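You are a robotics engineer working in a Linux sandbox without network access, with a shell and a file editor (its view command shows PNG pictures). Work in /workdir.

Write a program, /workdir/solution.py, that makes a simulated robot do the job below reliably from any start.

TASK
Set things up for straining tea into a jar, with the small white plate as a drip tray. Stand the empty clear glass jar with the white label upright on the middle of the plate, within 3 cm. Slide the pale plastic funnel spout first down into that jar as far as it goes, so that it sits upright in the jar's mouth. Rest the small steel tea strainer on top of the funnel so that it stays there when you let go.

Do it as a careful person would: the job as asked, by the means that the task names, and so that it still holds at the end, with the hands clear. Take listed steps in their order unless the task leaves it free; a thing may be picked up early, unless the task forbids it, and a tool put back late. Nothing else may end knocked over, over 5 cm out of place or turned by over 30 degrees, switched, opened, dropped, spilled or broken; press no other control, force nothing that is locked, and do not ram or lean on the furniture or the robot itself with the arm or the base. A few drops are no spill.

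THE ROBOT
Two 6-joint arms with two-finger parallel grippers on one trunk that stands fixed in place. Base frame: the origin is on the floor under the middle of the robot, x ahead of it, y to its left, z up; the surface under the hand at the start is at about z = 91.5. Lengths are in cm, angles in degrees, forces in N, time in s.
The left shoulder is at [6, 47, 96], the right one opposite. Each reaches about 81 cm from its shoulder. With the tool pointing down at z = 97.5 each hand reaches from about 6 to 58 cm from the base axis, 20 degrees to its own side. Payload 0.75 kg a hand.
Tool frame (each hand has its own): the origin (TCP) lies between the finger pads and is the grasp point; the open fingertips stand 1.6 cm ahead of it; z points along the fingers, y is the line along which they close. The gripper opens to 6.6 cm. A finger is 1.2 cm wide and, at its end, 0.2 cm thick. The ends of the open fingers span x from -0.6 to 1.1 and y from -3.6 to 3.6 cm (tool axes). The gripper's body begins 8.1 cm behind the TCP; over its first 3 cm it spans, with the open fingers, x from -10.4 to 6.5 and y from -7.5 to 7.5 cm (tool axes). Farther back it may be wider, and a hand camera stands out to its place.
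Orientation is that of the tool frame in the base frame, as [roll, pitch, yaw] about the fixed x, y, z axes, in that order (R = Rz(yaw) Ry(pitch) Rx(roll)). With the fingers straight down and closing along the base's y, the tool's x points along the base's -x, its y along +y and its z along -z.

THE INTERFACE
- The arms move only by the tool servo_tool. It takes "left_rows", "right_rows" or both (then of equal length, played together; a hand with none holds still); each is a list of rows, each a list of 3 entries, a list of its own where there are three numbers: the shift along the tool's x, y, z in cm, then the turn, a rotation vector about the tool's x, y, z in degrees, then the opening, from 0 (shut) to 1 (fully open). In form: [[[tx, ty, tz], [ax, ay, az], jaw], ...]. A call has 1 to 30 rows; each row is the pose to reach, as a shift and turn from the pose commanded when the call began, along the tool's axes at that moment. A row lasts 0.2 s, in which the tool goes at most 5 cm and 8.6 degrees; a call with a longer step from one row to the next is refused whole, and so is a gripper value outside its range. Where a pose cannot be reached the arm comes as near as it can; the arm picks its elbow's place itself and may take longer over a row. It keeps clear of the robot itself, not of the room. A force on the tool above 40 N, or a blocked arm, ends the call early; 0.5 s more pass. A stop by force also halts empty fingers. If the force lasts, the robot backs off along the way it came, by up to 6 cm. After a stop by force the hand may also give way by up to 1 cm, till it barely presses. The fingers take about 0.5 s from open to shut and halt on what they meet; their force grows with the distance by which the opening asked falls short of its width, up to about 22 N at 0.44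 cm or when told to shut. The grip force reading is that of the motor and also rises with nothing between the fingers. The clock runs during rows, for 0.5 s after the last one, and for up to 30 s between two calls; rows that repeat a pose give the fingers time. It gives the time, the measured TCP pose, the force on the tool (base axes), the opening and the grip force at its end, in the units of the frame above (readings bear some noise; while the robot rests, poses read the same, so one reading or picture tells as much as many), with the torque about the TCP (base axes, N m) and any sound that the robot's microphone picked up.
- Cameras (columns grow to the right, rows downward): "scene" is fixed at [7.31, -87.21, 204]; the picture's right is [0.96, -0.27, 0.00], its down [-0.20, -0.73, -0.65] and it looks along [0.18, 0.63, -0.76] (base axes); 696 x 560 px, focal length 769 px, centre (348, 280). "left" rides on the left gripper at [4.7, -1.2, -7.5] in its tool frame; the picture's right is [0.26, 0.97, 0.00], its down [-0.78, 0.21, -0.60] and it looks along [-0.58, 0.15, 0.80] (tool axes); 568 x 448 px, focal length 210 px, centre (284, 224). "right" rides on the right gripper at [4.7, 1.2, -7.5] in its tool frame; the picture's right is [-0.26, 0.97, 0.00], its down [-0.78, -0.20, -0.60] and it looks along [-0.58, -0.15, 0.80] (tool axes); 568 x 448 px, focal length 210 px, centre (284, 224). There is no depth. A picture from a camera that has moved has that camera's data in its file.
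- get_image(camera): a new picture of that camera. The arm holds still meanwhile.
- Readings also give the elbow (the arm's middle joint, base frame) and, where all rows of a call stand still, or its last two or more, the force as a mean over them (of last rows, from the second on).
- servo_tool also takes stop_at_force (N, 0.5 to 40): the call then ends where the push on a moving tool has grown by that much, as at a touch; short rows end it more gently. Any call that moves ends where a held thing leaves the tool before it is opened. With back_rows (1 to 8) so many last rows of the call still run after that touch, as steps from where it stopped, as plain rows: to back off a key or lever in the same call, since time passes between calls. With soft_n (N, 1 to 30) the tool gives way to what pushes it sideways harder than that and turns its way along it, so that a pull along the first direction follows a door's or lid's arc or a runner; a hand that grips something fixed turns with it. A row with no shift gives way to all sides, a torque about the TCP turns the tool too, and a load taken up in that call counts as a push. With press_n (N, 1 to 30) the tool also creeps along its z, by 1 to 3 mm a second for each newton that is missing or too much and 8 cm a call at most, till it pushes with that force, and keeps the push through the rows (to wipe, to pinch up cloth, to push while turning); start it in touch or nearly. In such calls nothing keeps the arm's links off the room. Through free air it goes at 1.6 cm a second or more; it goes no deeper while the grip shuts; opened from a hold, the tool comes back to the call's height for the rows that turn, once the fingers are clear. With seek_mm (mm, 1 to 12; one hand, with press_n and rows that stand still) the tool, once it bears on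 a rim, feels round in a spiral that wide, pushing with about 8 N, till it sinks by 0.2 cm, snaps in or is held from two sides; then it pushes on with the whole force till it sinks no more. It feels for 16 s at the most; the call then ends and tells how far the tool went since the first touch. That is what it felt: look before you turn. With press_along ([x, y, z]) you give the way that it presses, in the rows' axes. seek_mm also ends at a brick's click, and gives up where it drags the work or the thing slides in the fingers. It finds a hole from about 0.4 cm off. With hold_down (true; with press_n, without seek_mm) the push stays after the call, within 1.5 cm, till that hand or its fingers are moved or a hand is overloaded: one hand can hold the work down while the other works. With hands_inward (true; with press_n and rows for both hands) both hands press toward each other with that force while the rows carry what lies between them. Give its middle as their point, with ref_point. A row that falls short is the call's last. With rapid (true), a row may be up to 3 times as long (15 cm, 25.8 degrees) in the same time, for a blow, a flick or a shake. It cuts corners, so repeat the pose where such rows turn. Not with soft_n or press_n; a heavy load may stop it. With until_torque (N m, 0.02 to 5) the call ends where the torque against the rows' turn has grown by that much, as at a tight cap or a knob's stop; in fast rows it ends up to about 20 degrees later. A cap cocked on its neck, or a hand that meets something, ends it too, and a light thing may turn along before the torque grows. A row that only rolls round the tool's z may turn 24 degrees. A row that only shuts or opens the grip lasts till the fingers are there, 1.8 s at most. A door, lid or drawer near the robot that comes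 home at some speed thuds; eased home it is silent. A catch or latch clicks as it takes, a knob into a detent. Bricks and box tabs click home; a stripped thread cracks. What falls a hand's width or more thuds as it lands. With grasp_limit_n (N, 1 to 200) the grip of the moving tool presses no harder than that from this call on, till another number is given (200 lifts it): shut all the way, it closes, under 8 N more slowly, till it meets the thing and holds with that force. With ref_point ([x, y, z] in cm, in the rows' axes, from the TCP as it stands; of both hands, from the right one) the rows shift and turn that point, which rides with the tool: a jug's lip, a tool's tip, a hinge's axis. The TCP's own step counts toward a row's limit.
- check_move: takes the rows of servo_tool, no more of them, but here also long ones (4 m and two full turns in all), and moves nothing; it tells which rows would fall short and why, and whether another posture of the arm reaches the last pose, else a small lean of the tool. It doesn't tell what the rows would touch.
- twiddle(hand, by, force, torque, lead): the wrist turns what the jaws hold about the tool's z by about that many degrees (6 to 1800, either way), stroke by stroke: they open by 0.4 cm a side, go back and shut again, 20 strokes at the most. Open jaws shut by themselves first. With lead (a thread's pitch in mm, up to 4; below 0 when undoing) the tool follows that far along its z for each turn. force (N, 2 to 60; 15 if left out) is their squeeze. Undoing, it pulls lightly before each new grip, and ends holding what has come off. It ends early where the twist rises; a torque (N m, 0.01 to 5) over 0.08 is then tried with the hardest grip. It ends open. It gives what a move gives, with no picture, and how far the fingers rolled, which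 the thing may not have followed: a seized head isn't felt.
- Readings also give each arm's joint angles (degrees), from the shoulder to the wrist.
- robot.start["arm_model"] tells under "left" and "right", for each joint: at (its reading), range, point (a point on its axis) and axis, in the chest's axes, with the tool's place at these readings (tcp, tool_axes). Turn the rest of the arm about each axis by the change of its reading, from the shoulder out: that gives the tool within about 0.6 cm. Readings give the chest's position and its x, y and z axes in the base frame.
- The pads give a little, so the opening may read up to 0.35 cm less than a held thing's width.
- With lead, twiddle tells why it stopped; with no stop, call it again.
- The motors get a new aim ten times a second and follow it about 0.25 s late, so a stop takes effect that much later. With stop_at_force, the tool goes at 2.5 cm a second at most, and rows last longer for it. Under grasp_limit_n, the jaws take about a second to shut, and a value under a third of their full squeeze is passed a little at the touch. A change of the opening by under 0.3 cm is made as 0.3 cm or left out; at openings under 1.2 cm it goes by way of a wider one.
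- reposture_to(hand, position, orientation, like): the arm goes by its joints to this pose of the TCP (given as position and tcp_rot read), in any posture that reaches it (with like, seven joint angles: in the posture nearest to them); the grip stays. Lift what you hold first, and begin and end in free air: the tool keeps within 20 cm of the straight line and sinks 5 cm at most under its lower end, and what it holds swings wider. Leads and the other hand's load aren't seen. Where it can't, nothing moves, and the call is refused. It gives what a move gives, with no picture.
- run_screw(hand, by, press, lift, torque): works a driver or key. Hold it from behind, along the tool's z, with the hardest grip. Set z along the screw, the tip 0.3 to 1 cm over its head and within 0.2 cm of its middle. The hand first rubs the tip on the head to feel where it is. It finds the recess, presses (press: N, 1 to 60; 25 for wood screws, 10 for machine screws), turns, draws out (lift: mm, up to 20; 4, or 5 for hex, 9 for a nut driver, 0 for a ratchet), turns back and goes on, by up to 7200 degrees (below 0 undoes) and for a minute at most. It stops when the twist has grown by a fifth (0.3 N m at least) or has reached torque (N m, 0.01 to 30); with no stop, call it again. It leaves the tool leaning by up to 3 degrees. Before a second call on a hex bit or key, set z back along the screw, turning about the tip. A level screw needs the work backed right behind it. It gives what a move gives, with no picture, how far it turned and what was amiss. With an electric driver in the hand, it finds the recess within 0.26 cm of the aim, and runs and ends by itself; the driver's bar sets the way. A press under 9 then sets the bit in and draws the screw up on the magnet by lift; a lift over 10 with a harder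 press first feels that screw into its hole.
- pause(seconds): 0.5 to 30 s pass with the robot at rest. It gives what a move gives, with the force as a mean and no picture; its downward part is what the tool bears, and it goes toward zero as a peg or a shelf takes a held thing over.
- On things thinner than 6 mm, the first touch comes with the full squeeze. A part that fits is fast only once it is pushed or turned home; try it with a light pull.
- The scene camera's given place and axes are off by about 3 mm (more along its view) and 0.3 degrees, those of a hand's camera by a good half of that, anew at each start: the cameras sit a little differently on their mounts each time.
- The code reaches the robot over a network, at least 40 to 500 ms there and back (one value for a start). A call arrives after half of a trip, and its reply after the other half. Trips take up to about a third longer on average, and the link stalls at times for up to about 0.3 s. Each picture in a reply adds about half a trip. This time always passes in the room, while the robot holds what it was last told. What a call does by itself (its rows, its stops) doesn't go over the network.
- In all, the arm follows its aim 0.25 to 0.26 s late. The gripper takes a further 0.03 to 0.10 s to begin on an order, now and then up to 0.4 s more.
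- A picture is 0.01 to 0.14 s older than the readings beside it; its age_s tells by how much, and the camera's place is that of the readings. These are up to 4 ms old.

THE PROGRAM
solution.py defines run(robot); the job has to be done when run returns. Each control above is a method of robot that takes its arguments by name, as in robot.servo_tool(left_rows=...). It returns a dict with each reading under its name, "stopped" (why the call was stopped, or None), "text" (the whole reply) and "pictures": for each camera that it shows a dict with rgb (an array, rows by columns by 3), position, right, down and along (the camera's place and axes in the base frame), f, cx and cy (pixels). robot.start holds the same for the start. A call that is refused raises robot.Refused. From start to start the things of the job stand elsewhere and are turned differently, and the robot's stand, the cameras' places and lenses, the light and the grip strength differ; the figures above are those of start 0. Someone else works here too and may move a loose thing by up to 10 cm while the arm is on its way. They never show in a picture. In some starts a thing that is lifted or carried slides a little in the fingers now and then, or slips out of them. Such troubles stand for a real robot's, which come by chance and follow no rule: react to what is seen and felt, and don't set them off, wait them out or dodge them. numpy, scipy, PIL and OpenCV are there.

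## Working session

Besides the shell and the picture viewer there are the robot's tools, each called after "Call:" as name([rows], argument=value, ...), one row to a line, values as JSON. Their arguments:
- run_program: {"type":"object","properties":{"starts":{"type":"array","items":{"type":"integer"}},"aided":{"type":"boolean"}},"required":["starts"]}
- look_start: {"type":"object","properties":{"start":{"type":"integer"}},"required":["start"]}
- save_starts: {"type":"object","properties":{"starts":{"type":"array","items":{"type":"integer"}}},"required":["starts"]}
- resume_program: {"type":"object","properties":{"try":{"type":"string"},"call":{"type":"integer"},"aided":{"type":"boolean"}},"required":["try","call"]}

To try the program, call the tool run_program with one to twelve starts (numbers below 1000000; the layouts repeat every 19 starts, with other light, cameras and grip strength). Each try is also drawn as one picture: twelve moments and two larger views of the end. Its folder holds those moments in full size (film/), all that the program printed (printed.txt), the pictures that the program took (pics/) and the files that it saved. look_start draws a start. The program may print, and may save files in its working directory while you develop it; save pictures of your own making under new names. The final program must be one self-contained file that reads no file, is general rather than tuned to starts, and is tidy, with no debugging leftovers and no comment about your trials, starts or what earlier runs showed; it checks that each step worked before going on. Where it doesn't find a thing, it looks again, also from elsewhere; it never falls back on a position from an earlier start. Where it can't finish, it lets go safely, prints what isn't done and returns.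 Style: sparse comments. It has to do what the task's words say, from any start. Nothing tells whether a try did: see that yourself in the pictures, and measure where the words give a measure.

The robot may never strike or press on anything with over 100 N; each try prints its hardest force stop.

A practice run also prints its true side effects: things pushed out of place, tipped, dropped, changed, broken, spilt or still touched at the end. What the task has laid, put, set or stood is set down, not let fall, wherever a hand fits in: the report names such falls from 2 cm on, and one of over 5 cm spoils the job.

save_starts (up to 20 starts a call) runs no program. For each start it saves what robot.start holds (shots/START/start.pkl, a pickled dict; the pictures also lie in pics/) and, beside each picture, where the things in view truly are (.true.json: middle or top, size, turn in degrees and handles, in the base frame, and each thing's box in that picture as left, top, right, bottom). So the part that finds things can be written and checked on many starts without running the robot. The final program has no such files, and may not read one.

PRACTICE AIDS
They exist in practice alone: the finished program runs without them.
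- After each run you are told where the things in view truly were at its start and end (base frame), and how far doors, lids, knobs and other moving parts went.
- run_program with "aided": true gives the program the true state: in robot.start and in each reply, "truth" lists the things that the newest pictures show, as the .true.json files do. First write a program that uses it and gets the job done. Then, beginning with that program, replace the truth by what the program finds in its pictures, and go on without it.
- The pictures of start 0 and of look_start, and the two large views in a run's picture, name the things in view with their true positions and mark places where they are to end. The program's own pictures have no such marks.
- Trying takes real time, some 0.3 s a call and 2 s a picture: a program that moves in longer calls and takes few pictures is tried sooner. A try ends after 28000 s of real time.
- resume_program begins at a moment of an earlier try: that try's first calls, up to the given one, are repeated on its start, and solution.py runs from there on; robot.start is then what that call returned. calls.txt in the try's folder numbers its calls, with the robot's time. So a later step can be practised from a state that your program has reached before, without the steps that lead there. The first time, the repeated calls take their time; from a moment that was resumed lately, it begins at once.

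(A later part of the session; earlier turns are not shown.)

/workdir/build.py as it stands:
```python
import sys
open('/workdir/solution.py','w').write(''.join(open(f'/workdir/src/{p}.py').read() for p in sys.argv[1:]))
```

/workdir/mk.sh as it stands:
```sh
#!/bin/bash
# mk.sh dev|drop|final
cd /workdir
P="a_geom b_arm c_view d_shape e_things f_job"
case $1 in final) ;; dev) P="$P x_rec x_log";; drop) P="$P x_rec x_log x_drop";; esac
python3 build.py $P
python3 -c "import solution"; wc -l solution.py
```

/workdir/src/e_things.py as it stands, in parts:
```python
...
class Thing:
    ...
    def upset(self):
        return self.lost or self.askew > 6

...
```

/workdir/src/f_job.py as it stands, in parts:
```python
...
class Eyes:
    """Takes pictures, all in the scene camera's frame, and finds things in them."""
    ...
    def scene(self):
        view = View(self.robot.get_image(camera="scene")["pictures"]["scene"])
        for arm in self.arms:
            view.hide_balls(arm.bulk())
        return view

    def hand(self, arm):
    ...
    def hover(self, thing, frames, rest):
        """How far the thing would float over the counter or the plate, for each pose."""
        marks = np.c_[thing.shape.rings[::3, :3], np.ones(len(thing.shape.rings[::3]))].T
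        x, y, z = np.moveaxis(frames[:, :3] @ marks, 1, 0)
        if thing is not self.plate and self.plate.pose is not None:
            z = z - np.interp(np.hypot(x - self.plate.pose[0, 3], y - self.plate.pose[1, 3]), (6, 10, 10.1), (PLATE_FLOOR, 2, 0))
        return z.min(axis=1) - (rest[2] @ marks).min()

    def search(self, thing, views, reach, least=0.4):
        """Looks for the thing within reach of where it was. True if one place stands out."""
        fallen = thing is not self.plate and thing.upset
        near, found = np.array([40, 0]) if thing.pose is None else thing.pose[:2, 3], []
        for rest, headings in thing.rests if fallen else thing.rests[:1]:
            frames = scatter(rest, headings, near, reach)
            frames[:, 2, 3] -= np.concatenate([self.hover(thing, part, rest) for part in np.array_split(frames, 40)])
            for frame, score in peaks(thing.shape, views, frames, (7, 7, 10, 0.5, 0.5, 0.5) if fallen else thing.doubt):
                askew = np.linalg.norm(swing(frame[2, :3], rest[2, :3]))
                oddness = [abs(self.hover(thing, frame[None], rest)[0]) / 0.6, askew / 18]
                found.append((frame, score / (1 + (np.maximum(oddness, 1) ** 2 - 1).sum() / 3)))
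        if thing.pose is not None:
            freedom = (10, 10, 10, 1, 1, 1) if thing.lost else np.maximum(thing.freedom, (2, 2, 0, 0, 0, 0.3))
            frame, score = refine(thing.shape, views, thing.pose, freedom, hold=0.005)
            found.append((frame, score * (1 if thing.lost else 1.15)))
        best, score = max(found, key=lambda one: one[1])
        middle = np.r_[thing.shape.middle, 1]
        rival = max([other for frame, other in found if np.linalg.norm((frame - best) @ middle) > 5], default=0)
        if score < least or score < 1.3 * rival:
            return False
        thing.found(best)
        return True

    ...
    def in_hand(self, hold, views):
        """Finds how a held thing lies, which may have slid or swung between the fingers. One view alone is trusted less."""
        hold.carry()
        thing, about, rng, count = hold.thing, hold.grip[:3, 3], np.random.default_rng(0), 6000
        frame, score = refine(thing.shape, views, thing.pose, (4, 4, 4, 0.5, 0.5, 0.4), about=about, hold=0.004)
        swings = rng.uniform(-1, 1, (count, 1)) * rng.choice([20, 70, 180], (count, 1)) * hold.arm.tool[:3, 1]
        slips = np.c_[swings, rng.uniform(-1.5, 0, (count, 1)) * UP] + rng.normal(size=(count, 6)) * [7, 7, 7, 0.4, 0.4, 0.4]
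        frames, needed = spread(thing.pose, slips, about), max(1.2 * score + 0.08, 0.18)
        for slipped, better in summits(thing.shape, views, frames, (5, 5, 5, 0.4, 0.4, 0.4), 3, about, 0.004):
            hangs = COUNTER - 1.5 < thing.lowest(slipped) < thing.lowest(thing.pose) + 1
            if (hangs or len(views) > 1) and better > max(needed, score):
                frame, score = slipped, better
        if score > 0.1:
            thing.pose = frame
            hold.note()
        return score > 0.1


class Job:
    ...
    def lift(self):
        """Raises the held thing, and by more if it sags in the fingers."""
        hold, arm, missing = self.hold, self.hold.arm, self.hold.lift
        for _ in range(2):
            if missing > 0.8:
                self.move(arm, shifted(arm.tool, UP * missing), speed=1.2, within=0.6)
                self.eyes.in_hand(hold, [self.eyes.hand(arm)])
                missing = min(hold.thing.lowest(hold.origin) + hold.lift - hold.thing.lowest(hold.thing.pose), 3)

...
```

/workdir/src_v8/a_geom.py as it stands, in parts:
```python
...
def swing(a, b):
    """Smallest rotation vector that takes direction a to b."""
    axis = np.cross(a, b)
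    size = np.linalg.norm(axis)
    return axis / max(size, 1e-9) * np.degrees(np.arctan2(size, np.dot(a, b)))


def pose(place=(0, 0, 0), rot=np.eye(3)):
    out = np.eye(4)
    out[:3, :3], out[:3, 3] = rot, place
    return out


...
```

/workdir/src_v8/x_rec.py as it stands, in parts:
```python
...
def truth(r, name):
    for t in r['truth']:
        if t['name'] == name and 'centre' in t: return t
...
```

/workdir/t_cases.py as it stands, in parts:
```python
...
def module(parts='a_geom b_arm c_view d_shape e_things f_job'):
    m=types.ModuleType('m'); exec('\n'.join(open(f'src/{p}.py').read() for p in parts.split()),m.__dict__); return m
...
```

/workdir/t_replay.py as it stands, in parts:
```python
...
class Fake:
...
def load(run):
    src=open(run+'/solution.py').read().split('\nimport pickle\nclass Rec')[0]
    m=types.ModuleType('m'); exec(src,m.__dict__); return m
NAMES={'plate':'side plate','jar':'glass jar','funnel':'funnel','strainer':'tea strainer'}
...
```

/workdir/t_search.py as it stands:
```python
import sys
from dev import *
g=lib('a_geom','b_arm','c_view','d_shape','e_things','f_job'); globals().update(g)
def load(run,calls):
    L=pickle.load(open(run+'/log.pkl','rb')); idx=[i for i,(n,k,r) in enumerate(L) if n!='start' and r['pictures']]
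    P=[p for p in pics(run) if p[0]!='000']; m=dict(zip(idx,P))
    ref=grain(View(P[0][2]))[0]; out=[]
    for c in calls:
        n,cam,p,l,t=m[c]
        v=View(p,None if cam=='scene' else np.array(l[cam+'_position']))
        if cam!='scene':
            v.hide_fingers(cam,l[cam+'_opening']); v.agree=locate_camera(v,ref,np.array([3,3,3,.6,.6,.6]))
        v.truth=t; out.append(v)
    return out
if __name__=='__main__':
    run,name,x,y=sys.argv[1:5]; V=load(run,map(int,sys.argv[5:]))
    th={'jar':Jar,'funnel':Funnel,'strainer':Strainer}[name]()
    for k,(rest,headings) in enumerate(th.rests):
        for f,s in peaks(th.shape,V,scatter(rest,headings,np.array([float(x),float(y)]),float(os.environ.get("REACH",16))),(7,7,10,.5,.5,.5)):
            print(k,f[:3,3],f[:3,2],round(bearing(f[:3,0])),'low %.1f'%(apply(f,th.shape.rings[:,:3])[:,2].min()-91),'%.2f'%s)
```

```bash
cd /workdir; cat src/x_log.py
```

```text
import time as _time
_NAMES = {'plate': 'side plate', 'jar': 'glass jar', 'funnel': 'funnel', 'strainer': 'tea strainer'}
_TR, _REC = {}, [None]
def _truths():
    for n, k, r in _REC[0].log[_truths.at:]:
        for t in r.get('truth', []):
            if 'centre' in t: _TR[t['name']] = t
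    _truths.at = len(_REC[0].log)
_truths.at = 0
def _vs(th):
    if th.pose is None: return 'none'
    _truths(); t = _TR.get(_NAMES[th.name]); X = th.pose
    c = apply(X, {'plate': [0, 0, 1], 'jar': [0, 0, 5.7], 'funnel': [0, 0, -6.8], 'strainer': [-4.88, 0, -.08]}[th.name])
    s = f"{th.name} {X[:3,3]} yaw {bearing(X[:3,0]):.0f} up {np.degrees(X[:2,2]).round(0)} ask {th.askew:.0f}"
    if t: s += f" | d {c - t['centre']} yaw {t['yaw']} tilt {t['tilt']}"
    return s
def _wrap(cls, name, after):
    f = getattr(cls, name)
    def g(self, *a, **k):
        t0 = _time.process_time()
        try: r = f(self, *a, **k)
        except Mishap as e:
            if not getattr(e, 'said', 0): say('!! MISHAP in', name, e); e.said = 1
            raise
        after(self, r, _time.process_time() - t0, *a, **k); return r
    setattr(cls, name, g)
_refine, _locate, _S = refine, locate_camera, []
def refine(shape, views, frame, *a, **k):
    r = _refine(shape, views, frame, *a, **k); _S.append((round(float(r[1]), 2), np.array([shape.support(v, r[0][None], .1)[0] for v in views]))); return r
def locate_camera(view, *a):
    view.agree = _locate(view, *a); return view.agree
def _n(): return len(_REC[0].log) - 1
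def _search(s, r, dt, th, views, *a, **k):
    b = sorted(_S, key=lambda x: -x[0]); _S.clear(); say(f'  search {r}', [x[0] for x in b[:6]], b[0][1], _vs(th), f'{dt:.0f}s')
def _follow(s, r, dt, th, views, *a, **k):
    say(f'  follow {r}', *_S[-1], _vs(th)); _S.clear()
def _inhand(s, r, dt, hold, views, *a):
    say(f'  in_hand {r}', *_S[-4], [x[0] for x in _S[-3:]], _vs(hold.thing)); _S.clear()
_wrap(Eyes, 'in_hand', _inhand); _wrap(Eyes, 'search', _search); _wrap(Eyes, 'follow', _follow)
_wrap(Eyes, 'hand', lambda s, r, dt, arm: say(f'  pic {_n()} {arm.side} {r.agree}', arm.error))
def _go(arm, r, dt, *g, **k):
    rp = arm.reply; s = arm.side
    say(f"go {_n()} {s} t{rp['time']} n{len(g)}", arm.tool[:3, 3], 'err', arm.tool[:3, 3] - g[-1][:3, 3], f'slack {arm.slack(g[-1]):.1f}', 'F', np.round(rp[s + '_ft_force']), 'o', arm.opening, rp['stopped'] or '', rp.get('sound') or '')
_wrap(Arm, 'go', _go)
_wrap(Arm, 'grip', lambda arm, r, dt, jaw, **k: say('GRIP', _n(), arm.side, jaw, arm.opening, arm.reply[arm.side + '_grip_force']))
_wrap(Job, 'best_grip', lambda s, r, dt, th, *a, **k: s.hold or say('PLAN', th.name, *([r[1].side, r[2][:3, 3], 'z', (th.pose @ r[2])[:3, 2]] if r[1] else []), f'{r[0]:.1f} {dt:.0f}s'))
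for _m in ('move', 'confirm', 'take', 'lift', 'put', 'find', 'check_hold', 'come_over', 'come_near', 'unload', 'enter', 'review', 'advance', 'put_back'): _wrap(Job, _m, lambda *a, **k: None)
_run = run
def run(robot):
    robot = _REC[0] = Rec(robot)
    try: _run(robot)
    finally:
        robot.save(); _truths()
        for n in _NAMES.values():
            if n in _TR: say('END', n, _TR[n]['centre'], _TR[n]['tilt'])
        if _TR: print('tilts', [_TR[n]['tilt'] for n in _NAMES.values() if n in _TR])
```

```bash
cd /workdir && n=$(grep -n "strainer slipped" runs/051_start2518/log.txt | head -1 | cut -d: -f1); sed -n "$((n-36)),$((n+34))p" runs/051_start2518/log.txt | cut -c1-210
```

```text
go 151 left t355.9 n1 [ 33.12   2.78 114.79] err [ 0.01 -0.08 -0.06] slack 7.5 F [ -8.  13. -10.] o 6.59  
go 152 right t361.9 n1 [ 30.94 -19.86 114.43] err [-0.04 -0.22 -0.42] slack 9.8 F [-8. -6. -7.] o 6.59  
  pic 153 left 86 [-1.53 -1.94  0.29 -0.58 -0.26  0.59]
  pic 154 right 84 [-1.04  0.2  -0.84 -0.06  0.76 -0.15]
  follow True 1.6 [0.39 0.49 0.71] plate [40.49 -9.2  90.91] yaw 0 up [-0.  1.] ask 1 | d [-0.32  0.81 -0.09] yaw -92.0 tilt 0
  follow True 1.08 [0.44 0.1  0.53] jar [39.17 -8.69 91.9 ] yaw -79 up [ 1. -2.] ask 2 | d [-0.37  0.62  0.3 ] yaw -165.0 tilt 0
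  follow True 2.08 [0.69 0.77 0.62] funnel [ 39.25  -8.8  106.44] yaw -0 up [0. 0.] ask 1 | d [-0.41  0.76  0.04] yaw -82.0 tilt 1
go 156 right t372.7 n1 [ 17.96 -59.47 109.64] err [-0.04  0.53 -0.36] slack 5.7 F [-4.  5. -9.] o 6.59  
go 157 left t375.4 n1 [ 36.89  10.48 113.93] err [ 0.02 -0.09  0.08] slack 3.3 F [-16.  13. -13.] o 6.59  
  pic 158 left 99 [-0.74 -2.27  1.01 -0.32 -0.25 -0.  ]
go 159 left t379.4 n1 [ 33.24   6.34 114.34] err [-0.03 -0.13 -0.01] slack 1.1 F [-11.  18. -15.] o 6.59  
  pic 160 left 153 [-1.56 -2.3   0.56 -0.25 -0.05 -0.03]
  search True [1.15, 1.15, 1.14, 1.14, 1.13, 1.12] [0.38 0.51 0.26] strainer [37.38  4.65 94.79] yaw -82 up [ 11. -13.] ask 149 | d [-0.37  1.13  0.18] yaw -81.0 tilt 3 4s
go 162 left t388.4 n1 [ 36.65   9.83 113.97] err [-0.02  0.12  0.1 ] slack 1.2 F [-12.  11.  -8.] o 6.59  
  pic 163 left 111 [-1.05 -2.36  1.   -0.37 -0.22 -0.19]
go 164 left t392.4 n1 [ 32.92   7.18 113.86] err [ 0.01  0.   -0.01] slack 1.8 F [-11.  18. -15.] o 6.59  
  pic 165 left 142 [-1.57 -2.41  0.46 -0.3  -0.03 -0.03]
  search True [1.15, 1.14, 1.13, 1.13, 1.13, 1.05] [0.37 0.52 0.26] strainer [37.4   4.67 94.82] yaw -82 up [ 11. -14.] ask 149 | d [-0.37  1.14  0.19] yaw -81.0 tilt 3 4s
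PLAN strainer left [-7.75  0.   -1.3 ] z [ 0.24 -0.68 -0.69] -5.4 0s
go 167 left t402.2 n1 [33.63 18.82 99.88] err [-0.31  0.29 -0.3 ] slack 5.4 F [ 4. -5.  1.] o 6.59  
  pic 168 left 70 [ 0.34 -2.15  0.99 -0.17  0.29  0.04]
  search False [0.38, 0.36, 0.34, 0.27, 0.21, 0.2] [0.25 0.14] strainer [37.4   4.67 94.82] yaw -82 up [ 11. -14.] ask 149 | d [-0.37  1.14  0.19] yaw -81.0 tilt 3 2s
  follow True 0.22 [0.22] strainer [37.55  4.37 94.51] yaw -82 up [ 11. -14.] ask 149 | d [-0.22  0.85 -0.12] yaw -81.0 tilt 3
go 171 left t408.5 n1 [35.21 14.99 96.42] err [-0.04  0.04 -0.14] slack 3.5 F [ 5. -5.  2.] o 4.6  
  pic 172 left 37 [ 0.72 -1.9   0.82 -0.28  0.33 -0.02]
  search False [0.49, 0.38, 0.35, 0.35, 0.2, 0.17] [0.35 0.14] strainer [37.55  4.37 94.51] yaw -82 up [ 11. -14.] ask 149 | d [-0.22  0.85 -0.12] yaw -81.0 tilt 3 3s
  follow True 0.27 [0.27] strainer [37.69  4.28 94.46] yaw -82 up [ 11. -14.] ask 149 | d [-0.08  0.75 -0.18] yaw -81.0 tilt 3
go 174 left t414.8 n2 [36.33 11.95 93.63] err [-0.05 -0.03  0.02] slack 2.4 F [-9.  9.  3.] o 4.6  
go 175 left t416.0 n1 [36.4  11.95 93.7 ] err [ 0.02 -0.03  0.09] slack 2.4 F [-8.  4.  2.] o 4.6  
GRIP 176 left 0 1.67 31.1
go 177 left t419.2 n1 [36.58 12.03 97.26] err [ 0.13  0.04 -0.47] slack 3.5 F [ 1. -1. -8.] o 1.67  
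  pic 178 left 36 [ 0.46 -1.93  0.59 -0.33  0.36  0.15]
  in_hand True 0.19 [0.19] [0.2, 0.18, 0.13] strainer [37.82  4.16 97.87] yaw -82 up [  7. -13.] ask 151 | d [-0.06  0.76 -0.36] yaw -80.0 tilt 3
!! MISHAP in come_near the strainer needs a new grip
go 180 left t435.0 n1 [ 36.48   5.3  104.32] err [ 0.15  0.1  -0.03] slack 8.1 F [13. -6. -2.] o 1.67  
go 181 left t437.2 n8 [ 36.38   5.67 102.07] err [-1.25 -5.66  9.83] slack 11.2 F [-1.  1.  0.] o 0.17 stopped in row 6 (left hand): the held thing left the tool; the commanded pose is now the measured one 
!! MISHAP in move the strainer slipped
GRIP 182 left 0.7 4.6 0.0
go 183 left t440.6 n1 [ 37.7   10.79 102.83] err [-0.11 -0.02 -0.53] slack 9.2 F [14. -8. -4.] o 4.6  
go 185 left t451.4 n5 [ 32.71   2.49 114.69] err [-0.38 -0.36 -0.16] slack 7.5 F [ 10. -18.   9.] o 6.59  
go 186 right t457.3 n1 [ 30.94 -19.92 114.59] err [-0.02 -0.27 -0.26] slack 9.8 F [-8. -5. -7.] o 6.59  
  pic 187 left 87 [-1.34 -1.94  0.41 -0.65 -0.36  0.69]
  pic 188 right 94 [-1.04  0.2  -0.85 -0.05  0.76 -0.16]
  follow True 1.6 [0.37 0.5  0.73] plate [40.48 -9.2  90.95] yaw 0 up [-0.  1.] ask 1 | d [-0.33  0.81 -0.05] yaw -92.0 tilt 0
  follow True 0.86 [0.41 0.04 0.42] jar [39.11 -8.75 91.94] yaw -80 up [ 1. -2.] ask 2 | d [-0.39  0.55  0.34] yaw -165.0 tilt 0
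  follow True 2.01 [0.66 0.75 0.6 ] funnel [ 39.22  -8.82 106.49] yaw -0 up [0. 0.] ask 1 | d [-0.42  0.74  0.09] yaw -82.0 tilt 1
go 190 right t468.2 n1 [ 18.36 -59.58 109.56] err [ 0.36  0.42 -0.44] slack 5.7 F [-3.  5. -9.] o 6.59  
go 191 left t471.1 n1 [ 35.34   9.31 114.59] err [0.1  0.22 0.74] slack 3.4 F [-14.  14. -13.] o 6.59  
  pic 192 left 101 [-0.88 -2.21  0.99 -0.34 -0.25 -0.04]
go 193 left t475.2 n1 [ 31.41   5.1  114.34] err [-0.04 -0.06 -0.02] slack 1.0 F [-10.  20. -15.] o 6.59  
  pic 194 left 140 [-1.73 -2.23  0.54 -0.31 -0.03 -0.02]
  search True [1.23, 1.23, 1.23, 1.23, 1.23, 1.1] [0.44 0.48 0.31] strainer [38.71  0.81 96.96] yaw -99 up [-8. 24.] ask 14 | d [-0.35  1.19  0.26] yaw -98.0 tilt 10 4s
go 196 left t483.9 n1 [ 38.15   8.6  113.49] err [ 0.07  0.12 -0.  ] slack 2.6 F [-17.  14. -13.] o 6.59  
  pic 197 left 74 [-0.87 -2.14  1.08 -0.32 -0.2  -0.02]
go 198 left t487.9 n1 [ 31.62   4.5  113.51] err [-0.22  0.02  0.02] slack 3.8 F [ -8.  18. -12.] o 6.59  
  pic 199 left 148 [-1.85 -2.21 -0.02 -0.38 -0.13  0.24]
  search True [1.22, 1.22, 1.22, 1.21, 1.21, 1.2] [0.41 0.51 0.29] strainer [38.74  0.76 96.87] yaw -99 up [-8. 23.] ask 14 | d [-0.33  1.17  0.21] yaw -98.0 tilt 10 4s
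PLAN strainer left [-8.   0.   0.6] z [ 0.03 -0.86 -0.51] 3.9 0s
go 201 left t497.8 n1 [39.61 16.09 98.96] err [0.03 0.07 0.05] slack 8.8 F [-13.   4.   0.] o 6.59  
  pic 202 left 66 [ 1.79 -1.15  0.95 -0.49  0.39 -0.4 ]
  search True [0.45, 0.34, 0.33, 0.32, 0.29, 0.27] [0.26 0.19] strainer [38.81  0.28 96.35] yaw -100 up [-9. 23.] ask 15 | d [-0.18  0.7  -0.26] yaw -98.0 tilt 10 2s
  follow True 0.26 [0.26] strainer [38.78  0.31 96.34] yaw -100 up [-9. 23.] ask 15 | d [-0.21  0.73 -0.27] yaw -98.0 tilt 10
go 204 left t503.0 n1 [39.85 11.44 95.98] err [ 0.02 -0.   -0.05] slack 8.3 F [-10.   7.   2.] o 4.6  
  pic 205 left 30 [ 1.88 -0.97  0.76 -0.6   0.36 -0.46]
  search False [0.39, 0.38, 0.35, 0.32, 0.28, 0.26] [0.25 0.13] strainer [38.78  0.31 96.34] yaw -100 up [-9. 23.] ask 15 | d [-0.21  0.73 -0.27] yaw -98.0 tilt 10 4s
  follow True 0.24 [0.24] strainer [38.87  0.26 96.38] yaw -100 up [-9. 23.] ask 15 | d [-0.12  0.68 -0.23] yaw -98.0 tilt 10
go 207 left t509.8 n2 [40.07  7.87 93.95] err [-0.01  0.07  0.05] slack 7.3 F [-10.   9.   2.] o 4.6  
go 208 left t511.0 n1 [40.06  7.78 93.91] err [-0.02 -0.02  0.01] slack 7.3 F [-9.  7.  4.] o 4.6  
GRIP 209 left 0 1.61 32.9
go 211 left t515.4 n1 [40.09  7.58 97.97] err [-0.08 -0.08  0.07] slack 7.5 F [ 2.  0. -8.] o 1.61  
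  pic 212 left 18 [ 1.58 -1.16  0.74 -0.62  0.33 -0.36]
```

```bash
cd /workdir && grep -n "MISHAP\|GRIP\|DROP\|PLAN" runs/051_start2613/log.txt | head -40; n=$(grep -n "jar needs a new" runs/051_start2613/log.txt | head -1 | cut -d: -f1); sed -n "$((n-16)),$((n+50))p" runs/051_start2613/log.txt | cut -c1-200
```

```text
25:PLAN jar left [-3.4   0.22 11.05] z [-0.2  -0.74 -0.64] 4.4 0s
36:GRIP 32 left 0 0.55 27.7
43:DROP jar 6 [ 42.2    1.92 106.04]
45:!! MISHAP in move the jar slipped
46:GRIP 41 left 0.42 2.8 0.0
58:PLAN jar left [-3.4   0.22 11.05] z [-0.2  -0.9  -0.39] 4.4 0s
63:!! MISHAP in confirm the jar is not where it was
74:PLAN jar left [-0.22 -3.4  11.05] z [ 0.73 -0.37 -0.58] 4.3 0s
86:GRIP 77 left 0 0.6 28.1
90:!! MISHAP in come_near the jar needs a new grip
91:!! MISHAP in move the left arm cannot reach that far
94:GRIP 84 left 0.42 2.75 0.1
106:PLAN jar left [-3.4   0.22 11.05] z [-0.27 -0.9  -0.35] 4.4 0s
111:!! MISHAP in confirm the jar is not where it was
120:PLAN jar left [-0.22 -3.4  11.05] z [ 0.73 -0.21 -0.65] 4.3 0s
125:!! MISHAP in confirm the jar is not where it was
134:PLAN jar left [-3.4   0.25 11.05] z [-0.19 -0.8  -0.57] 4.3 0s
146:GRIP 129 left 0 0.65 28.2
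164:GRIP 149 left 0.42 2.8 0.0
175:PLAN funnel right [-4.55 -0.   -0.45] z [ 0.33  0.16 -0.93] 5.5 1s
186:GRIP 167 right 0 0.35 28.2
207:GRIP 186 right 0.5 3.35 0.2
220:PLAN strainer left [-8.   0.   0.6] z [ 0.07 -0.77 -0.64] 4.6 0s
231:GRIP 206 left 0 1.62 28.1
252:GRIP 224 left 0.7 4.62 0.0
PLAN jar left [-0.22 -3.4  11.05] z [ 0.73 -0.37 -0.58] 4.3 0s
go 66 left t155.6 n1 [ 41.33   6.04 109.12] err [ 0.05  0.12 -0.89] slack 5.6 F [ 11. -14.   3.] o 6.6  
  pic 67 left 23 [-1.73 -1.33 -2.   -1.89 -1.59  1.05]
  search True [0.71, 0.67, 0.23, 0.13, 0.11, 0.09] [0.13 0.58] jar [44.98  2.04 92.36] yaw -3 up [ 1. 16.] ask 17 | d [-0.64 -0.43  0.32] yaw -90.0 tilt 18 4s
  follow True 0.14 [0.14] jar [44.98  2.04 92.32] yaw -3 up [ 1. 16.] ask 17 | d [-0.65 -0.43  0.28] yaw -90.0 tilt 18
go 70 left t162.9 n1 [ 44.89   4.17 107.52] err [0.04 0.   0.07] slack 4.7 F [ 1. -1.  6.] o 2.8  
  pic 71 left 8 [-1.73 -1.33 -2.   -1.89 -1.59  1.05]
  search True [0.59, 0.53, 0.48, 0.34, 0.33, 0.15] [0.07 0.52] jar [44.93  2.07 92.32] yaw -4 up [ 1. 16.] ask 16 | d [-0.66 -0.42  0.29] yaw -90.0 tilt 18 4s
  follow True 0.09 [0.09] jar [44.98  2.09 92.25] yaw -4 up [ 1. 16.] ask 16 | d [-0.61 -0.4   0.22] yaw -90.0 tilt 18
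go 73 left t170.0 n2 [ 44.79   2.34 104.58] err [0.05 0.37 0.77] slack 3.9 F [-7. 12.  7.] o 2.77  
go 75 left t172.1 n1 [ 44.65   1.7  104.5 ] err [-0.09 -0.27  0.69] slack 3.9 F [ 5. -9. 20.] o 2.65  
go 76 left t173.1 n1 [ 44.84   2.1  104.42] err [ 0.19  0.4  -0.75] slack 4.1 F [-6.  8.  3.] o 2.75  
GRIP 77 left 0 0.6 28.1
go 80 left t178.9 n1 [ 44.95   2.19 110.6 ] err [ 0.01 -0.02  0.2 ] slack 6.2 F [ 13. -19.   2.] o 0.45  
  pic 81 left 5 [-1.73 -1.33 -2.   -1.89 -1.59  1.05]
  in_hand True 0.13 [0.13] [0.36, 0.12, 0.21] jar [ 53.69   5.03 101.06] yaw 26 up [-44.   5.] ask 50 | d [3.36 2.04 1.03] yaw -90.0 tilt 22
!! MISHAP in come_near the jar needs a new grip
!! MISHAP in move the left arm cannot reach that far
go 82 left t181.4 n1 [ 44.94   2.2  110.62] err [ 0.   -0.01  0.22] slack 6.2 F [ 10. -12.  -1.] o 0.45  
go 83 left t184.5 n1 [ 44.93   2.24 105.  ] err [-0.01  0.03  0.63] slack 4.1 F [ 1. -1.  5.] o 0.45  
GRIP 84 left 0.42 2.75 0.1
go 85 left t187.5 n1 [ 44.44   5.21 109.66] err [0.07 0.14 0.26] slack 4.7 F [ 10. -15.   0.] o 2.75  
go 86 left t192.2 n1 [ 47.    15.05 113.35] err [0.07 0.42 0.9 ] slack 3.5 F [-18.   9. -13.] o 6.55  
  pic 87 left 55 [-0.34 -1.78  0.81 -0.88 -0.72  0.35]
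go 88 left t196.0 n1 [ 41.89   7.93 113.16] err [-0.11 -0.15 -0.06] slack 1.7 F [-14.  18. -14.] o 6.55  
  pic 89 left 83 [-1.37 -1.88 -0.24 -1.2  -1.27  0.85]
  search True [1.42, 1.37, 1.37, 1.37, 0.48, 0.42] [0.46 0.32 0.64] jar [44.98  0.58 92.53] yaw -3 up [ 5. 20.] ask 21 | d [-0.81 -0.54  0.25] yaw -90.0 tilt 20 4s
go 91 left t204.1 n1 [ 43.59  11.85 114.12] err [0.02 0.09 0.09] slack 3.2 F [-18.  11. -12.] o 6.55  
  pic 92 left 78 [-0.45 -1.83  0.83 -0.96 -0.8   0.48]
go 93 left t207.8 n1 [ 37.89   5.56 114.82] err [-0.21 -0.09  0.02] slack 1.4 F [-12.  20. -14.] o 6.55  
  pic 94 left 75 [-1.51 -2.23 -0.19 -1.46 -1.31  0.87]
  search True [1.25, 1.23, 1.2, 1.17, 1.17, 0.29] [0.36 0.24 0.64] jar [45.06  0.68 92.44] yaw -5 up [ 5. 19.] ask 20 | d [-0.76 -0.55  0.21] yaw -90.0 tilt 20 5s
PLAN jar left [-3.4   0.22 11.05] z [-0.27 -0.9  -0.35] 4.4 0s
go 96 left t219.3 n1 [ 45.57  10.6  108.17] err [ 0.26  0.14 -0.13] slack 6.8 F [-18.   6.  -3.] o 6.55  
  pic 97 left 0 [-1.51 -2.23 -0.19 -1.46 -1.31  0.87]
  search False [0.31, 0.25, 0.25, 0.24, 0.21, 0.18] [0.2  0.11] jar [45.06  0.68 92.44] yaw -5 up [ 5. 19.] ask 20 | d [-3.46 -1.35  1.11] yaw -95.0 tilt 0 4s
  follow False -0.03 [-0.03] jar [45.06  0.68 92.44] yaw -5 up [ 5. 19.] ask 20 | d [-3.46 -1.35  1.11] yaw -95.0 tilt 0
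!! MISHAP in confirm the jar is not where it was
go 99 left t227.0 n1 [ 43.9   10.41 113.29] err [-0.    0.09  0.07] slack 1.2 F [-18.  14. -14.] o 6.55  
  pic 100 left 89 [-0.58 -1.88  0.81 -1.03 -0.9   0.5 ]
go 101 left t230.6 n1 [ 38.03   5.58 113.17] err [-0.11 -0.07 -0.05] slack 2.4 F [-12.  19. -14.] o 6.55  
  pic 102 left 73 [-1.46 -2.11 -0.3  -1.42 -1.35  0.83]
  search True [0.87, 0.86, 0.86, 0.83, 0.15, 0.13] [0.22 0.2  0.44] jar [48.28  3.3  91.18] yaw -8 up [-0.  0.] ask 0 | d [-0.72 -0.56  0.18] yaw -95.0 tilt 0 4s
go 104 left t238.6 n1 [ 46.1   12.7  113.13] err [0.13 0.15 0.09] slack 2.5 F [-14.   8.  -8.] o 6.55  
  pic 105 left 69 [-0.39 -1.8   0.84 -0.96 -0.77  0.4 ]
  search True [0.82, 0.8, 0.8, 0.13, 0.1, -0.12] [0.39 0.43] jar [48.39  3.29 91.09] yaw -3 up [-0. -1.] ask 1 | d [-0.63 -0.68  0.09] yaw -95.0 tilt 0 2s
PLAN jar left [-0.22 -3.4  11.05] z [ 0.73 -0.21 -0.65] 4.3 0s
go 107 left t245.7 n1 [ 44.05   1.7  109.14] err [-0.25 -0.1  -0.06] slack 5.7 F [-10.  18.  -7.] o 6.55  
  pic 108 left 10 [-0.39 -1.8   0.84 -0.96 -0.77  0.4 ]
  search True [0.42, 0.41, 0.01, -0.05, -0.08, -0.08] [0.   0.42] jar [48.4   4.12 91.71] yaw 1 up [-0. -1.] ask 1 | d [-0.62  0.17  0.71] yaw -95.0 tilt 0 2s
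  follow False 0.04 [0.04] jar [48.4   4.12 91.71] yaw 1 up [-0. -1.] ask 1 | d [-0.62  0.17  0.71] yaw -95.0 tilt 0
!! MISHAP in confirm the jar is not where it was
go 110 left t253.2 n1 [ 46.12  13.32 112.63] err [0.14 0.06 0.17] slack 3.2 F [-18.  11. -12.] o 6.55  
  pic 111 left 69 [-0.43 -1.75  0.88 -0.94 -0.76  0.4 ]
go 112 left t257.1 n1 [ 40.7    6.82 113.14] err [-0.15 -0.05 -0.08] slack 1.7 F [-14.  18. -13.] o 6.55  
  pic 113 left 72 [-1.43 -1.84 -0.25 -1.2  -1.29  0.85]
  search True [0.96, 0.94, 0.93, 0.91, 0.32, 0.3] [0.35 0.18 0.43] jar [48.33  3.32 91.09] yaw -2 up [-0.  0.] ask 0 | d [-0.68 -0.55  0.09] yaw -95.0 tilt 0 4s
go 115 left t264.9 n1 [ 46.04  12.71 112.99] err [0.03 0.15 0.04] slack 2.8 F [-20.  11. -12.] o 6.55  
  pic 116 left 71 [-0.41 -1.8   0.85 -0.93 -0.77  0.42]
  search True [0.81, 0.75, 0.75, 0.16, 0.06, -0.14] [0.4  0.41] jar [48.41  3.33 91.  ] yaw -3 up [-0. -2.] ask 2 | d [-0.62 -0.76 -0.01] yaw -95.0 tilt 0 2s
PLAN jar left [-3.4   0.25 11.05] z [-0.19 -0.8  -0.57] 4.3 0s
go 118 left t270.4 n1 [ 46.85   7.16 108.6 ] err [-0.08 -0.07 -0.14] slack 2.9 F [-8.  3. -1.] o 6.55  
  pic 119 left 37 [ 0.55 -0.92  1.4  -0.94 -0.82 -0.22]
  search True [0.37, 0.36, 0.1, -0.01, -0.01, -0.02] [0.13 0.24] jar [48.35  3.25 91.03] yaw -3 up [-1. -1.] ask 2 | d [-0.7  -0.79  0.03] yaw -95.0 tilt 0 3s
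  follow True 0.13 [0.13] jar [48.36  3.24 91.02] yaw -3 up [-1. -1.] ask 2 | d [-0.69 -0.8   0.02] yaw -95.0 tilt 0
go 122 left t276.7 n1 [ 46.07   3.27 105.58] err [ 0.15  0.02 -0.52] slack 3.1 F [11. -7.  3.] o 2.75  
  pic 123 left 38 [ 0.62 -1.25  1.66 -1.28 -0.8  -0.17]
```

```bash
cd /workdir
cat t_cases.py t_replay.py t_search2.py; ls cases | head; ls cases | wc -l
```

```text
import pickle,glob,numpy as np,sys,types,cv2
from PIL import Image
cv2.setNumThreads(1)
np.set_printoptions(precision=2,suppress=True,linewidth=200)
def module(parts='a_geom b_arm c_view d_shape e_things f_job'):
    m=types.ModuleType('m'); exec('\n'.join(open(f'src/{p}.py').read() for p in parts.split()),m.__dict__); return m
CEN={'jar':[0,0,5.7],'funnel':[0,0,-6.8],'strainer':[-4.88,0,-.08]}
def views(m,c):
    out=[]
    for d in c['views']:
        v=m.View(dict(d['pic'],rgb=np.array(Image.open(d['pic']['file']).convert('RGB')))); v.frame=d['frame']
        v.free=np.unpackbits(d['free'])[:v.free.size].reshape(v.free.shape).astype(np.float32); out.append(v)
    return out
def err(m,c,pose):
    t=c['truth']
    return (m.apply(pose,CEN[c['name']])-t['centre']) if t else np.zeros(3)
def every(pat='*'):
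    return [c for f in sorted(glob.glob(f'cases/{pat}.pkl')) for c in pickle.load(open(f,'rb'))]
if __name__=='__main__':
    m=module()
    C=every(); print(len(C))
    for c in C:
        e=err(m,c,c['out'])
        if np.linalg.norm(e)>1.0 or not c['ok']: print(c['run'][5:],c['call'],c['name'],len(c['views']),c['ok'],e,c['truth']['tilt'],c['call']-c['truth']['call'],c['views'][0]['pic']['file'][-14:])
"""Replays a logged run offline with its own solution.py; saves the in_hand cases."""
import sys,pickle,glob,os,types,numpy as np,cv2
cv2.setNumThreads(1)
from PIL import Image
class Done(BaseException): pass
class Fake:
    class Refused(Exception): pass
    def __init__(s,run):
        s.L=pickle.load(open(run+'/log.pkl','rb')); s.i=0; s.start=s.L[0][2]
        s.pics=[f for f in sorted(glob.glob(run+'/pics/*.png')) if not os.path.basename(f).startswith('000')]; s.p=0; s.truth={}
    def __getattr__(s,name):
        def f(**k):
            s.i+=1
            if s.i>=len(s.L): raise Done
            n,kk,r=s.L[s.i]
            if n!=name: print('diverged',s.i,n,name); raise Done
            for t in r.get('truth',[]):
                if 'centre' in t: s.truth[t['name']]=dict(t,call=s.i)
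            if n=='get_image':
                c=k['camera']; fn=s.pics[s.p]; s.p+=1
                assert fn.endswith(c+'.png'),(fn,c)
                r=dict(r); r['pictures']={c:dict(r['pictures'][c],rgb=np.array(Image.open(fn).convert('RGB')),file=fn)}
            return r
        return f
def load(run):
    src=open(run+'/solution.py').read().split('\nimport pickle\nclass Rec')[0]
    m=types.ModuleType('m'); exec(src,m.__dict__); return m
NAMES={'plate':'side plate','jar':'glass jar','funnel':'funnel','strainer':'tea strainer'}
if __name__=='__main__':
    run=sys.argv[1]; m=load(run); rb=Fake(run); cases=[]
    vi=m.View.__init__
    def init(s,pic,*a,**k): vi(s,pic,*a,**k); s.pic={x:y for x,y in pic.items() if x!='rgb'}
    m.View.__init__=init
    ih=m.Eyes.in_hand
    def in_hand(s,hold,views,freedom):
        grip=hold.grip; ok=ih(s,hold,views,freedom)
        cases.append(dict(run=run,call=rb.i,name=hold.thing.name,grip=grip,tool=hold.arm.tool,side=hold.arm.side,opening=hold.arm.opening,freedom=freedom,ok=ok,out=hold.thing.pose,first=m.inverse(hold.origin)@hold.taken_at,
            views=[dict(pic=v.pic,frame=v.frame,free=np.packbits(v.free>0.5)) for v in views],truth=rb.truth.get(NAMES[hold.thing.name])))
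        return ok
    m.Eyes.in_hand=in_hand
    try: m.run(rb)
    except Done: pass
    os.makedirs('cases',exist_ok=True); pickle.dump(cases,open('cases/'+os.path.basename(run)+'.pkl','wb')); print(run,rb.i,len(rb.L),len(cases))
from t_search import *
run,name=sys.argv[1:3]; px,py,x,y,lost=map(float,sys.argv[3:8]); V=load(run,map(int,sys.argv[8:]))
import time
e=Eyes.__new__(Eyes); e.plate=Plate(); e.plate.pose=pose([px,py,91])
th={'jar':Jar,'funnel':Funnel,'strainer':Strainer}[name](); th.pose=shifted(th.rests[0][0],[x,y,3]); th.lost=bool(lost)
for reach in (16,99):
    t=time.time(); th.lost=bool(lost); print(e.search(th,V,reach),th.pose[:3,3],th.pose[:3,2],time.time()-t)
033_start40.pkl
033_start41.pkl
033_start42.pkl
033_start43.pkl
033_start44.pkl
033_start46.pkl
033_start47.pkl
045_start10.pkl
045_start116.pkl
045_start135.pkl
14
```

```bash
cd /workdir && python3 - <<'E'
def sub(p,a,b):
    s=open(p).read(); assert s.count(a)==1,(p,a,s.count(a)); open(p,'w').write(s.replace(a,b))
sub('src/f_job.py',"""        fallen = thing is not self.plate and thing.upset
        near, found =""","""        fallen, middle = thing is not self.plate and thing.upset, np.r_[thing.shape.middle, 1]
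        near, found =""")
sub('src/f_job.py',"""                askew = np.linalg.norm(swing(frame[2, :3], rest[2, :3]))
                oddness = [abs(self.hover(thing, frame[None], rest)[0]) / 0.6, askew / 18]
""","""                askew, raised = np.linalg.norm(swing(frame[2, :3], rest[2, :3])), (frame - rest)[2] @ middle
                oddness = [abs(self.hover(thing, frame[None], rest)[0]) / 0.6, askew / 18, raised / 2.3]
""")
sub('src/f_job.py',"""        middle = np.r_[thing.shape.middle, 1]
        rival""","""        rival""")
sub('src/f_job.py',"""(hangs or len(views) > 1)""","""(hangs or len(views) > 2)""")
sub('src/f_job.py',"""One view alone is trusted less.""","""Few views are trusted less.""")
sub('src/f_job.py',"""self.eyes.in_hand(hold, [self.eyes.hand(arm)])""","""self.eyes.in_hand(hold, [self.eyes.hand(arm), self.eyes.scene()])""")
E
cat > t_replay2.py <<'E'
"""Replays a logged run; runs the new search beside the old one wherever the thing is upset."""
from t_replay import *
import copy, t_cases
run=sys.argv[1]; m=load(run); rb=Fake(run); new=t_cases.module()
old=m.Eyes.search
def search(s,thing,views,reach,least=0.4):
    t2=copy.copy(thing); up=thing.upset and thing is not s.plate
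    ok=old(s,thing,views,reach,least)
    if up:
        ok2=new.Eyes.search(s,t2,views,reach,least)
        same=ok==ok2 and np.abs(t2.pose-thing.pose).max()<0.3
        t=rb.truth.get(NAMES[thing.name],{})
        print(run[5:],rb.i,thing.name,'same' if same else 'DIFF',ok,round(thing.askew),ok2,round(t2.askew),thing.pose[:3,3],t2.pose[:3,3],t.get('centre'),t.get('tilt'),flush=True)
    return ok
m.Eyes.search=search
try: m.run(rb)
except Done: pass
E
(python3 t_replay2.py runs/051_start2518 > /tmp/a.txt 2>&1 &  python3 t_replay2.py runs/051_start2613 > /tmp/b.txt 2>&1; wait); cat /tmp/a.txt /tmp/b.txt
```

```text
diverged 42 servo_tool get_image
diverged 40 servo_tool get_image
```

```bash
cd /workdir && python3 - <<'E'
s=open('t_replay.py').read()
s=s.replace("""    m=types.ModuleType('m'); exec(src,m.__dict__); return m
""","""    full=open(run+'/solution.py').read()
    if 'import os as _os' in full:
        src+='\\nsay=lambda *a:0\\nimport os as _os'+full.split('import os as _os')[1].replace("_SC, _FR =","_START=%s\\n_SC, _FR ="%run.rsplit('start',1)[1])
    m=types.ModuleType('m'); exec(src,m.__dict__); return m
""")
open('t_replay.py','w').write(s)
E
(python3 t_replay2.py runs/051_start2518 > /tmp/a.txt 2>&1 &  python3 t_replay2.py runs/051_start2613 > /tmp/b.txt 2>&1; wait); cat /tmp/a.txt /tmp/b.txt
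```

```text
Trying again: the jar slipped.
051_start2518 49 jar same True 13 True 13 [43.82  4.17 91.81] [43.82  4.17 91.81] [44.2, 4.7, 97.4] 13
051_start2518 54 jar same True 13 True 13 [43.92  4.09 91.89] [43.92  4.09 91.89] [44.2, 4.7, 97.4] 13
051_start2518 57 jar same False 13 False 13 [43.92  4.09 91.89] [43.92  4.09 91.89] [44.2, 4.7, 97.4] 13
051_start2518 60 jar same False 13 False 13 [43.79  4.22 91.96] [43.79  4.22 91.96] [44.2, 4.7, 97.4] 13
Trying again: the jar is not where it was.
051_start2518 67 jar same True 13 True 13 [43.86  4.15 91.77] [43.86  4.15 91.77] [44.2, 4.7, 97.4] 13
051_start2518 72 jar same True 13 True 13 [43.96  4.15 91.88] [43.96  4.15 91.88] [44.2, 4.7, 97.4] 13
051_start2518 75 jar same True 14 True 14 [43.83  4.02 91.68] [43.83  4.02 91.68] [44.2, 4.7, 97.4] 13
051_start2518 79 jar same True 14 True 14 [43.85  4.12 91.99] [43.85  4.12 91.99] [44.2, 4.7, 97.4] 13
051_start2518 82 jar same True 13 True 13 [43.82  4.19 92.04] [43.82  4.19 92.04] [44.2, 4.7, 97.4] 13
Trying again: the strainer is not where it was.
051_start2518 161 strainer DIFF True 149 True 8 [37.38  4.65 94.79] [37.32  4.64 94.99] [37.1, 8.2, 93.4] 3
051_start2518 166 strainer same True 149 True 149 [37.4   4.67 94.82] [37.4   4.67 94.82] [37.1, 8.2, 93.4] 3
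051_start2518 169 strainer same False 149 False 149 [37.4   4.67 94.82] [37.4   4.67 94.82] [37.1, 8.2, 93.4] 3
051_start2518 173 strainer same False 149 False 149 [37.55  4.37 94.51] [37.55  4.37 94.51] [37.1, 8.2, 93.4] 3
Trying again: the strainer needs a new grip.
051_start2518 195 strainer same True 14 True 14 [38.71  0.81 96.96] [38.72  0.78 96.94] [39.8, 4.0, 94.7] 10
051_start2518 200 strainer same True 14 True 14 [38.74  0.76 96.87] [38.74  0.76 96.87] [39.8, 4.0, 94.7] 10
051_start2518 203 strainer same True 15 True 15 [38.81  0.28 96.35] [38.81  0.28 96.35] [39.8, 4.0, 94.7] 10
051_start2518 206 strainer same False 15 False 15 [38.78  0.31 96.34] [38.78  0.31 96.34] [39.8, 4.0, 94.7] 10
Trying again: the jar slipped.
051_start2613 47 jar same True 17 True 17 [44.92  1.96 92.19] [44.92  1.96 92.19] [45.7, 4.1, 97.5] 18
051_start2613 52 jar same True 18 True 18 [44.86  1.84 92.13] [44.86  1.84 92.13] [45.7, 4.1, 97.5] 18
051_start2613 55 jar same False 18 False 18 [44.86  1.84 92.13] [44.86  1.84 92.13] [45.7, 4.1, 97.5] 18
Trying again: the jar is not where it was.
051_start2613 60 jar same True 17 True 17 [44.85  2.   92.32] [44.85  2.   92.32] [45.7, 4.1, 97.5] 18
051_start2613 65 jar same True 17 True 17 [44.88  1.9  92.18] [44.88  1.9  92.18] [45.7, 4.1, 97.5] 18
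051_start2613 68 jar same True 17 True 17 [44.98  2.04 92.36] [44.98  2.04 92.36] [45.7, 4.1, 97.5] 18
051_start2613 72 jar same True 16 True 16 [44.93  2.07 92.32] [44.93  2.07 92.32] [45.7, 4.1, 97.5] 18
Trying again: the jar needs a new grip.
051_start2613 90 jar same True 21 True 21 [44.98  0.58 92.53] [44.98  0.58 92.53] [46.3, 3.1, 97.6] 20
051_start2613 95 jar same True 20 True 20 [45.06  0.68 92.44] [45.06  0.68 92.44] [46.3, 3.1, 97.6] 20
051_start2613 98 jar same False 20 False 20 [45.06  0.68 92.44] [45.06  0.68 92.44] [49.0, 3.9, 96.7] 0
Trying again: the jar is not where it was.
051_start2613 103 jar same True 0 True 0 [48.28  3.3  91.18] [48.28  3.3  91.18] [49.0, 3.9, 96.7] 0
Trying again: the jar is not where it was.
051_start2613 114 jar same True 0 True 0 [48.33  3.32 91.09] [48.33  3.32 91.09] [49.0, 3.9, 96.7] 0
```

```bash
cd /workdir && ./mk.sh drop
```

```text
1374 solution.py
```

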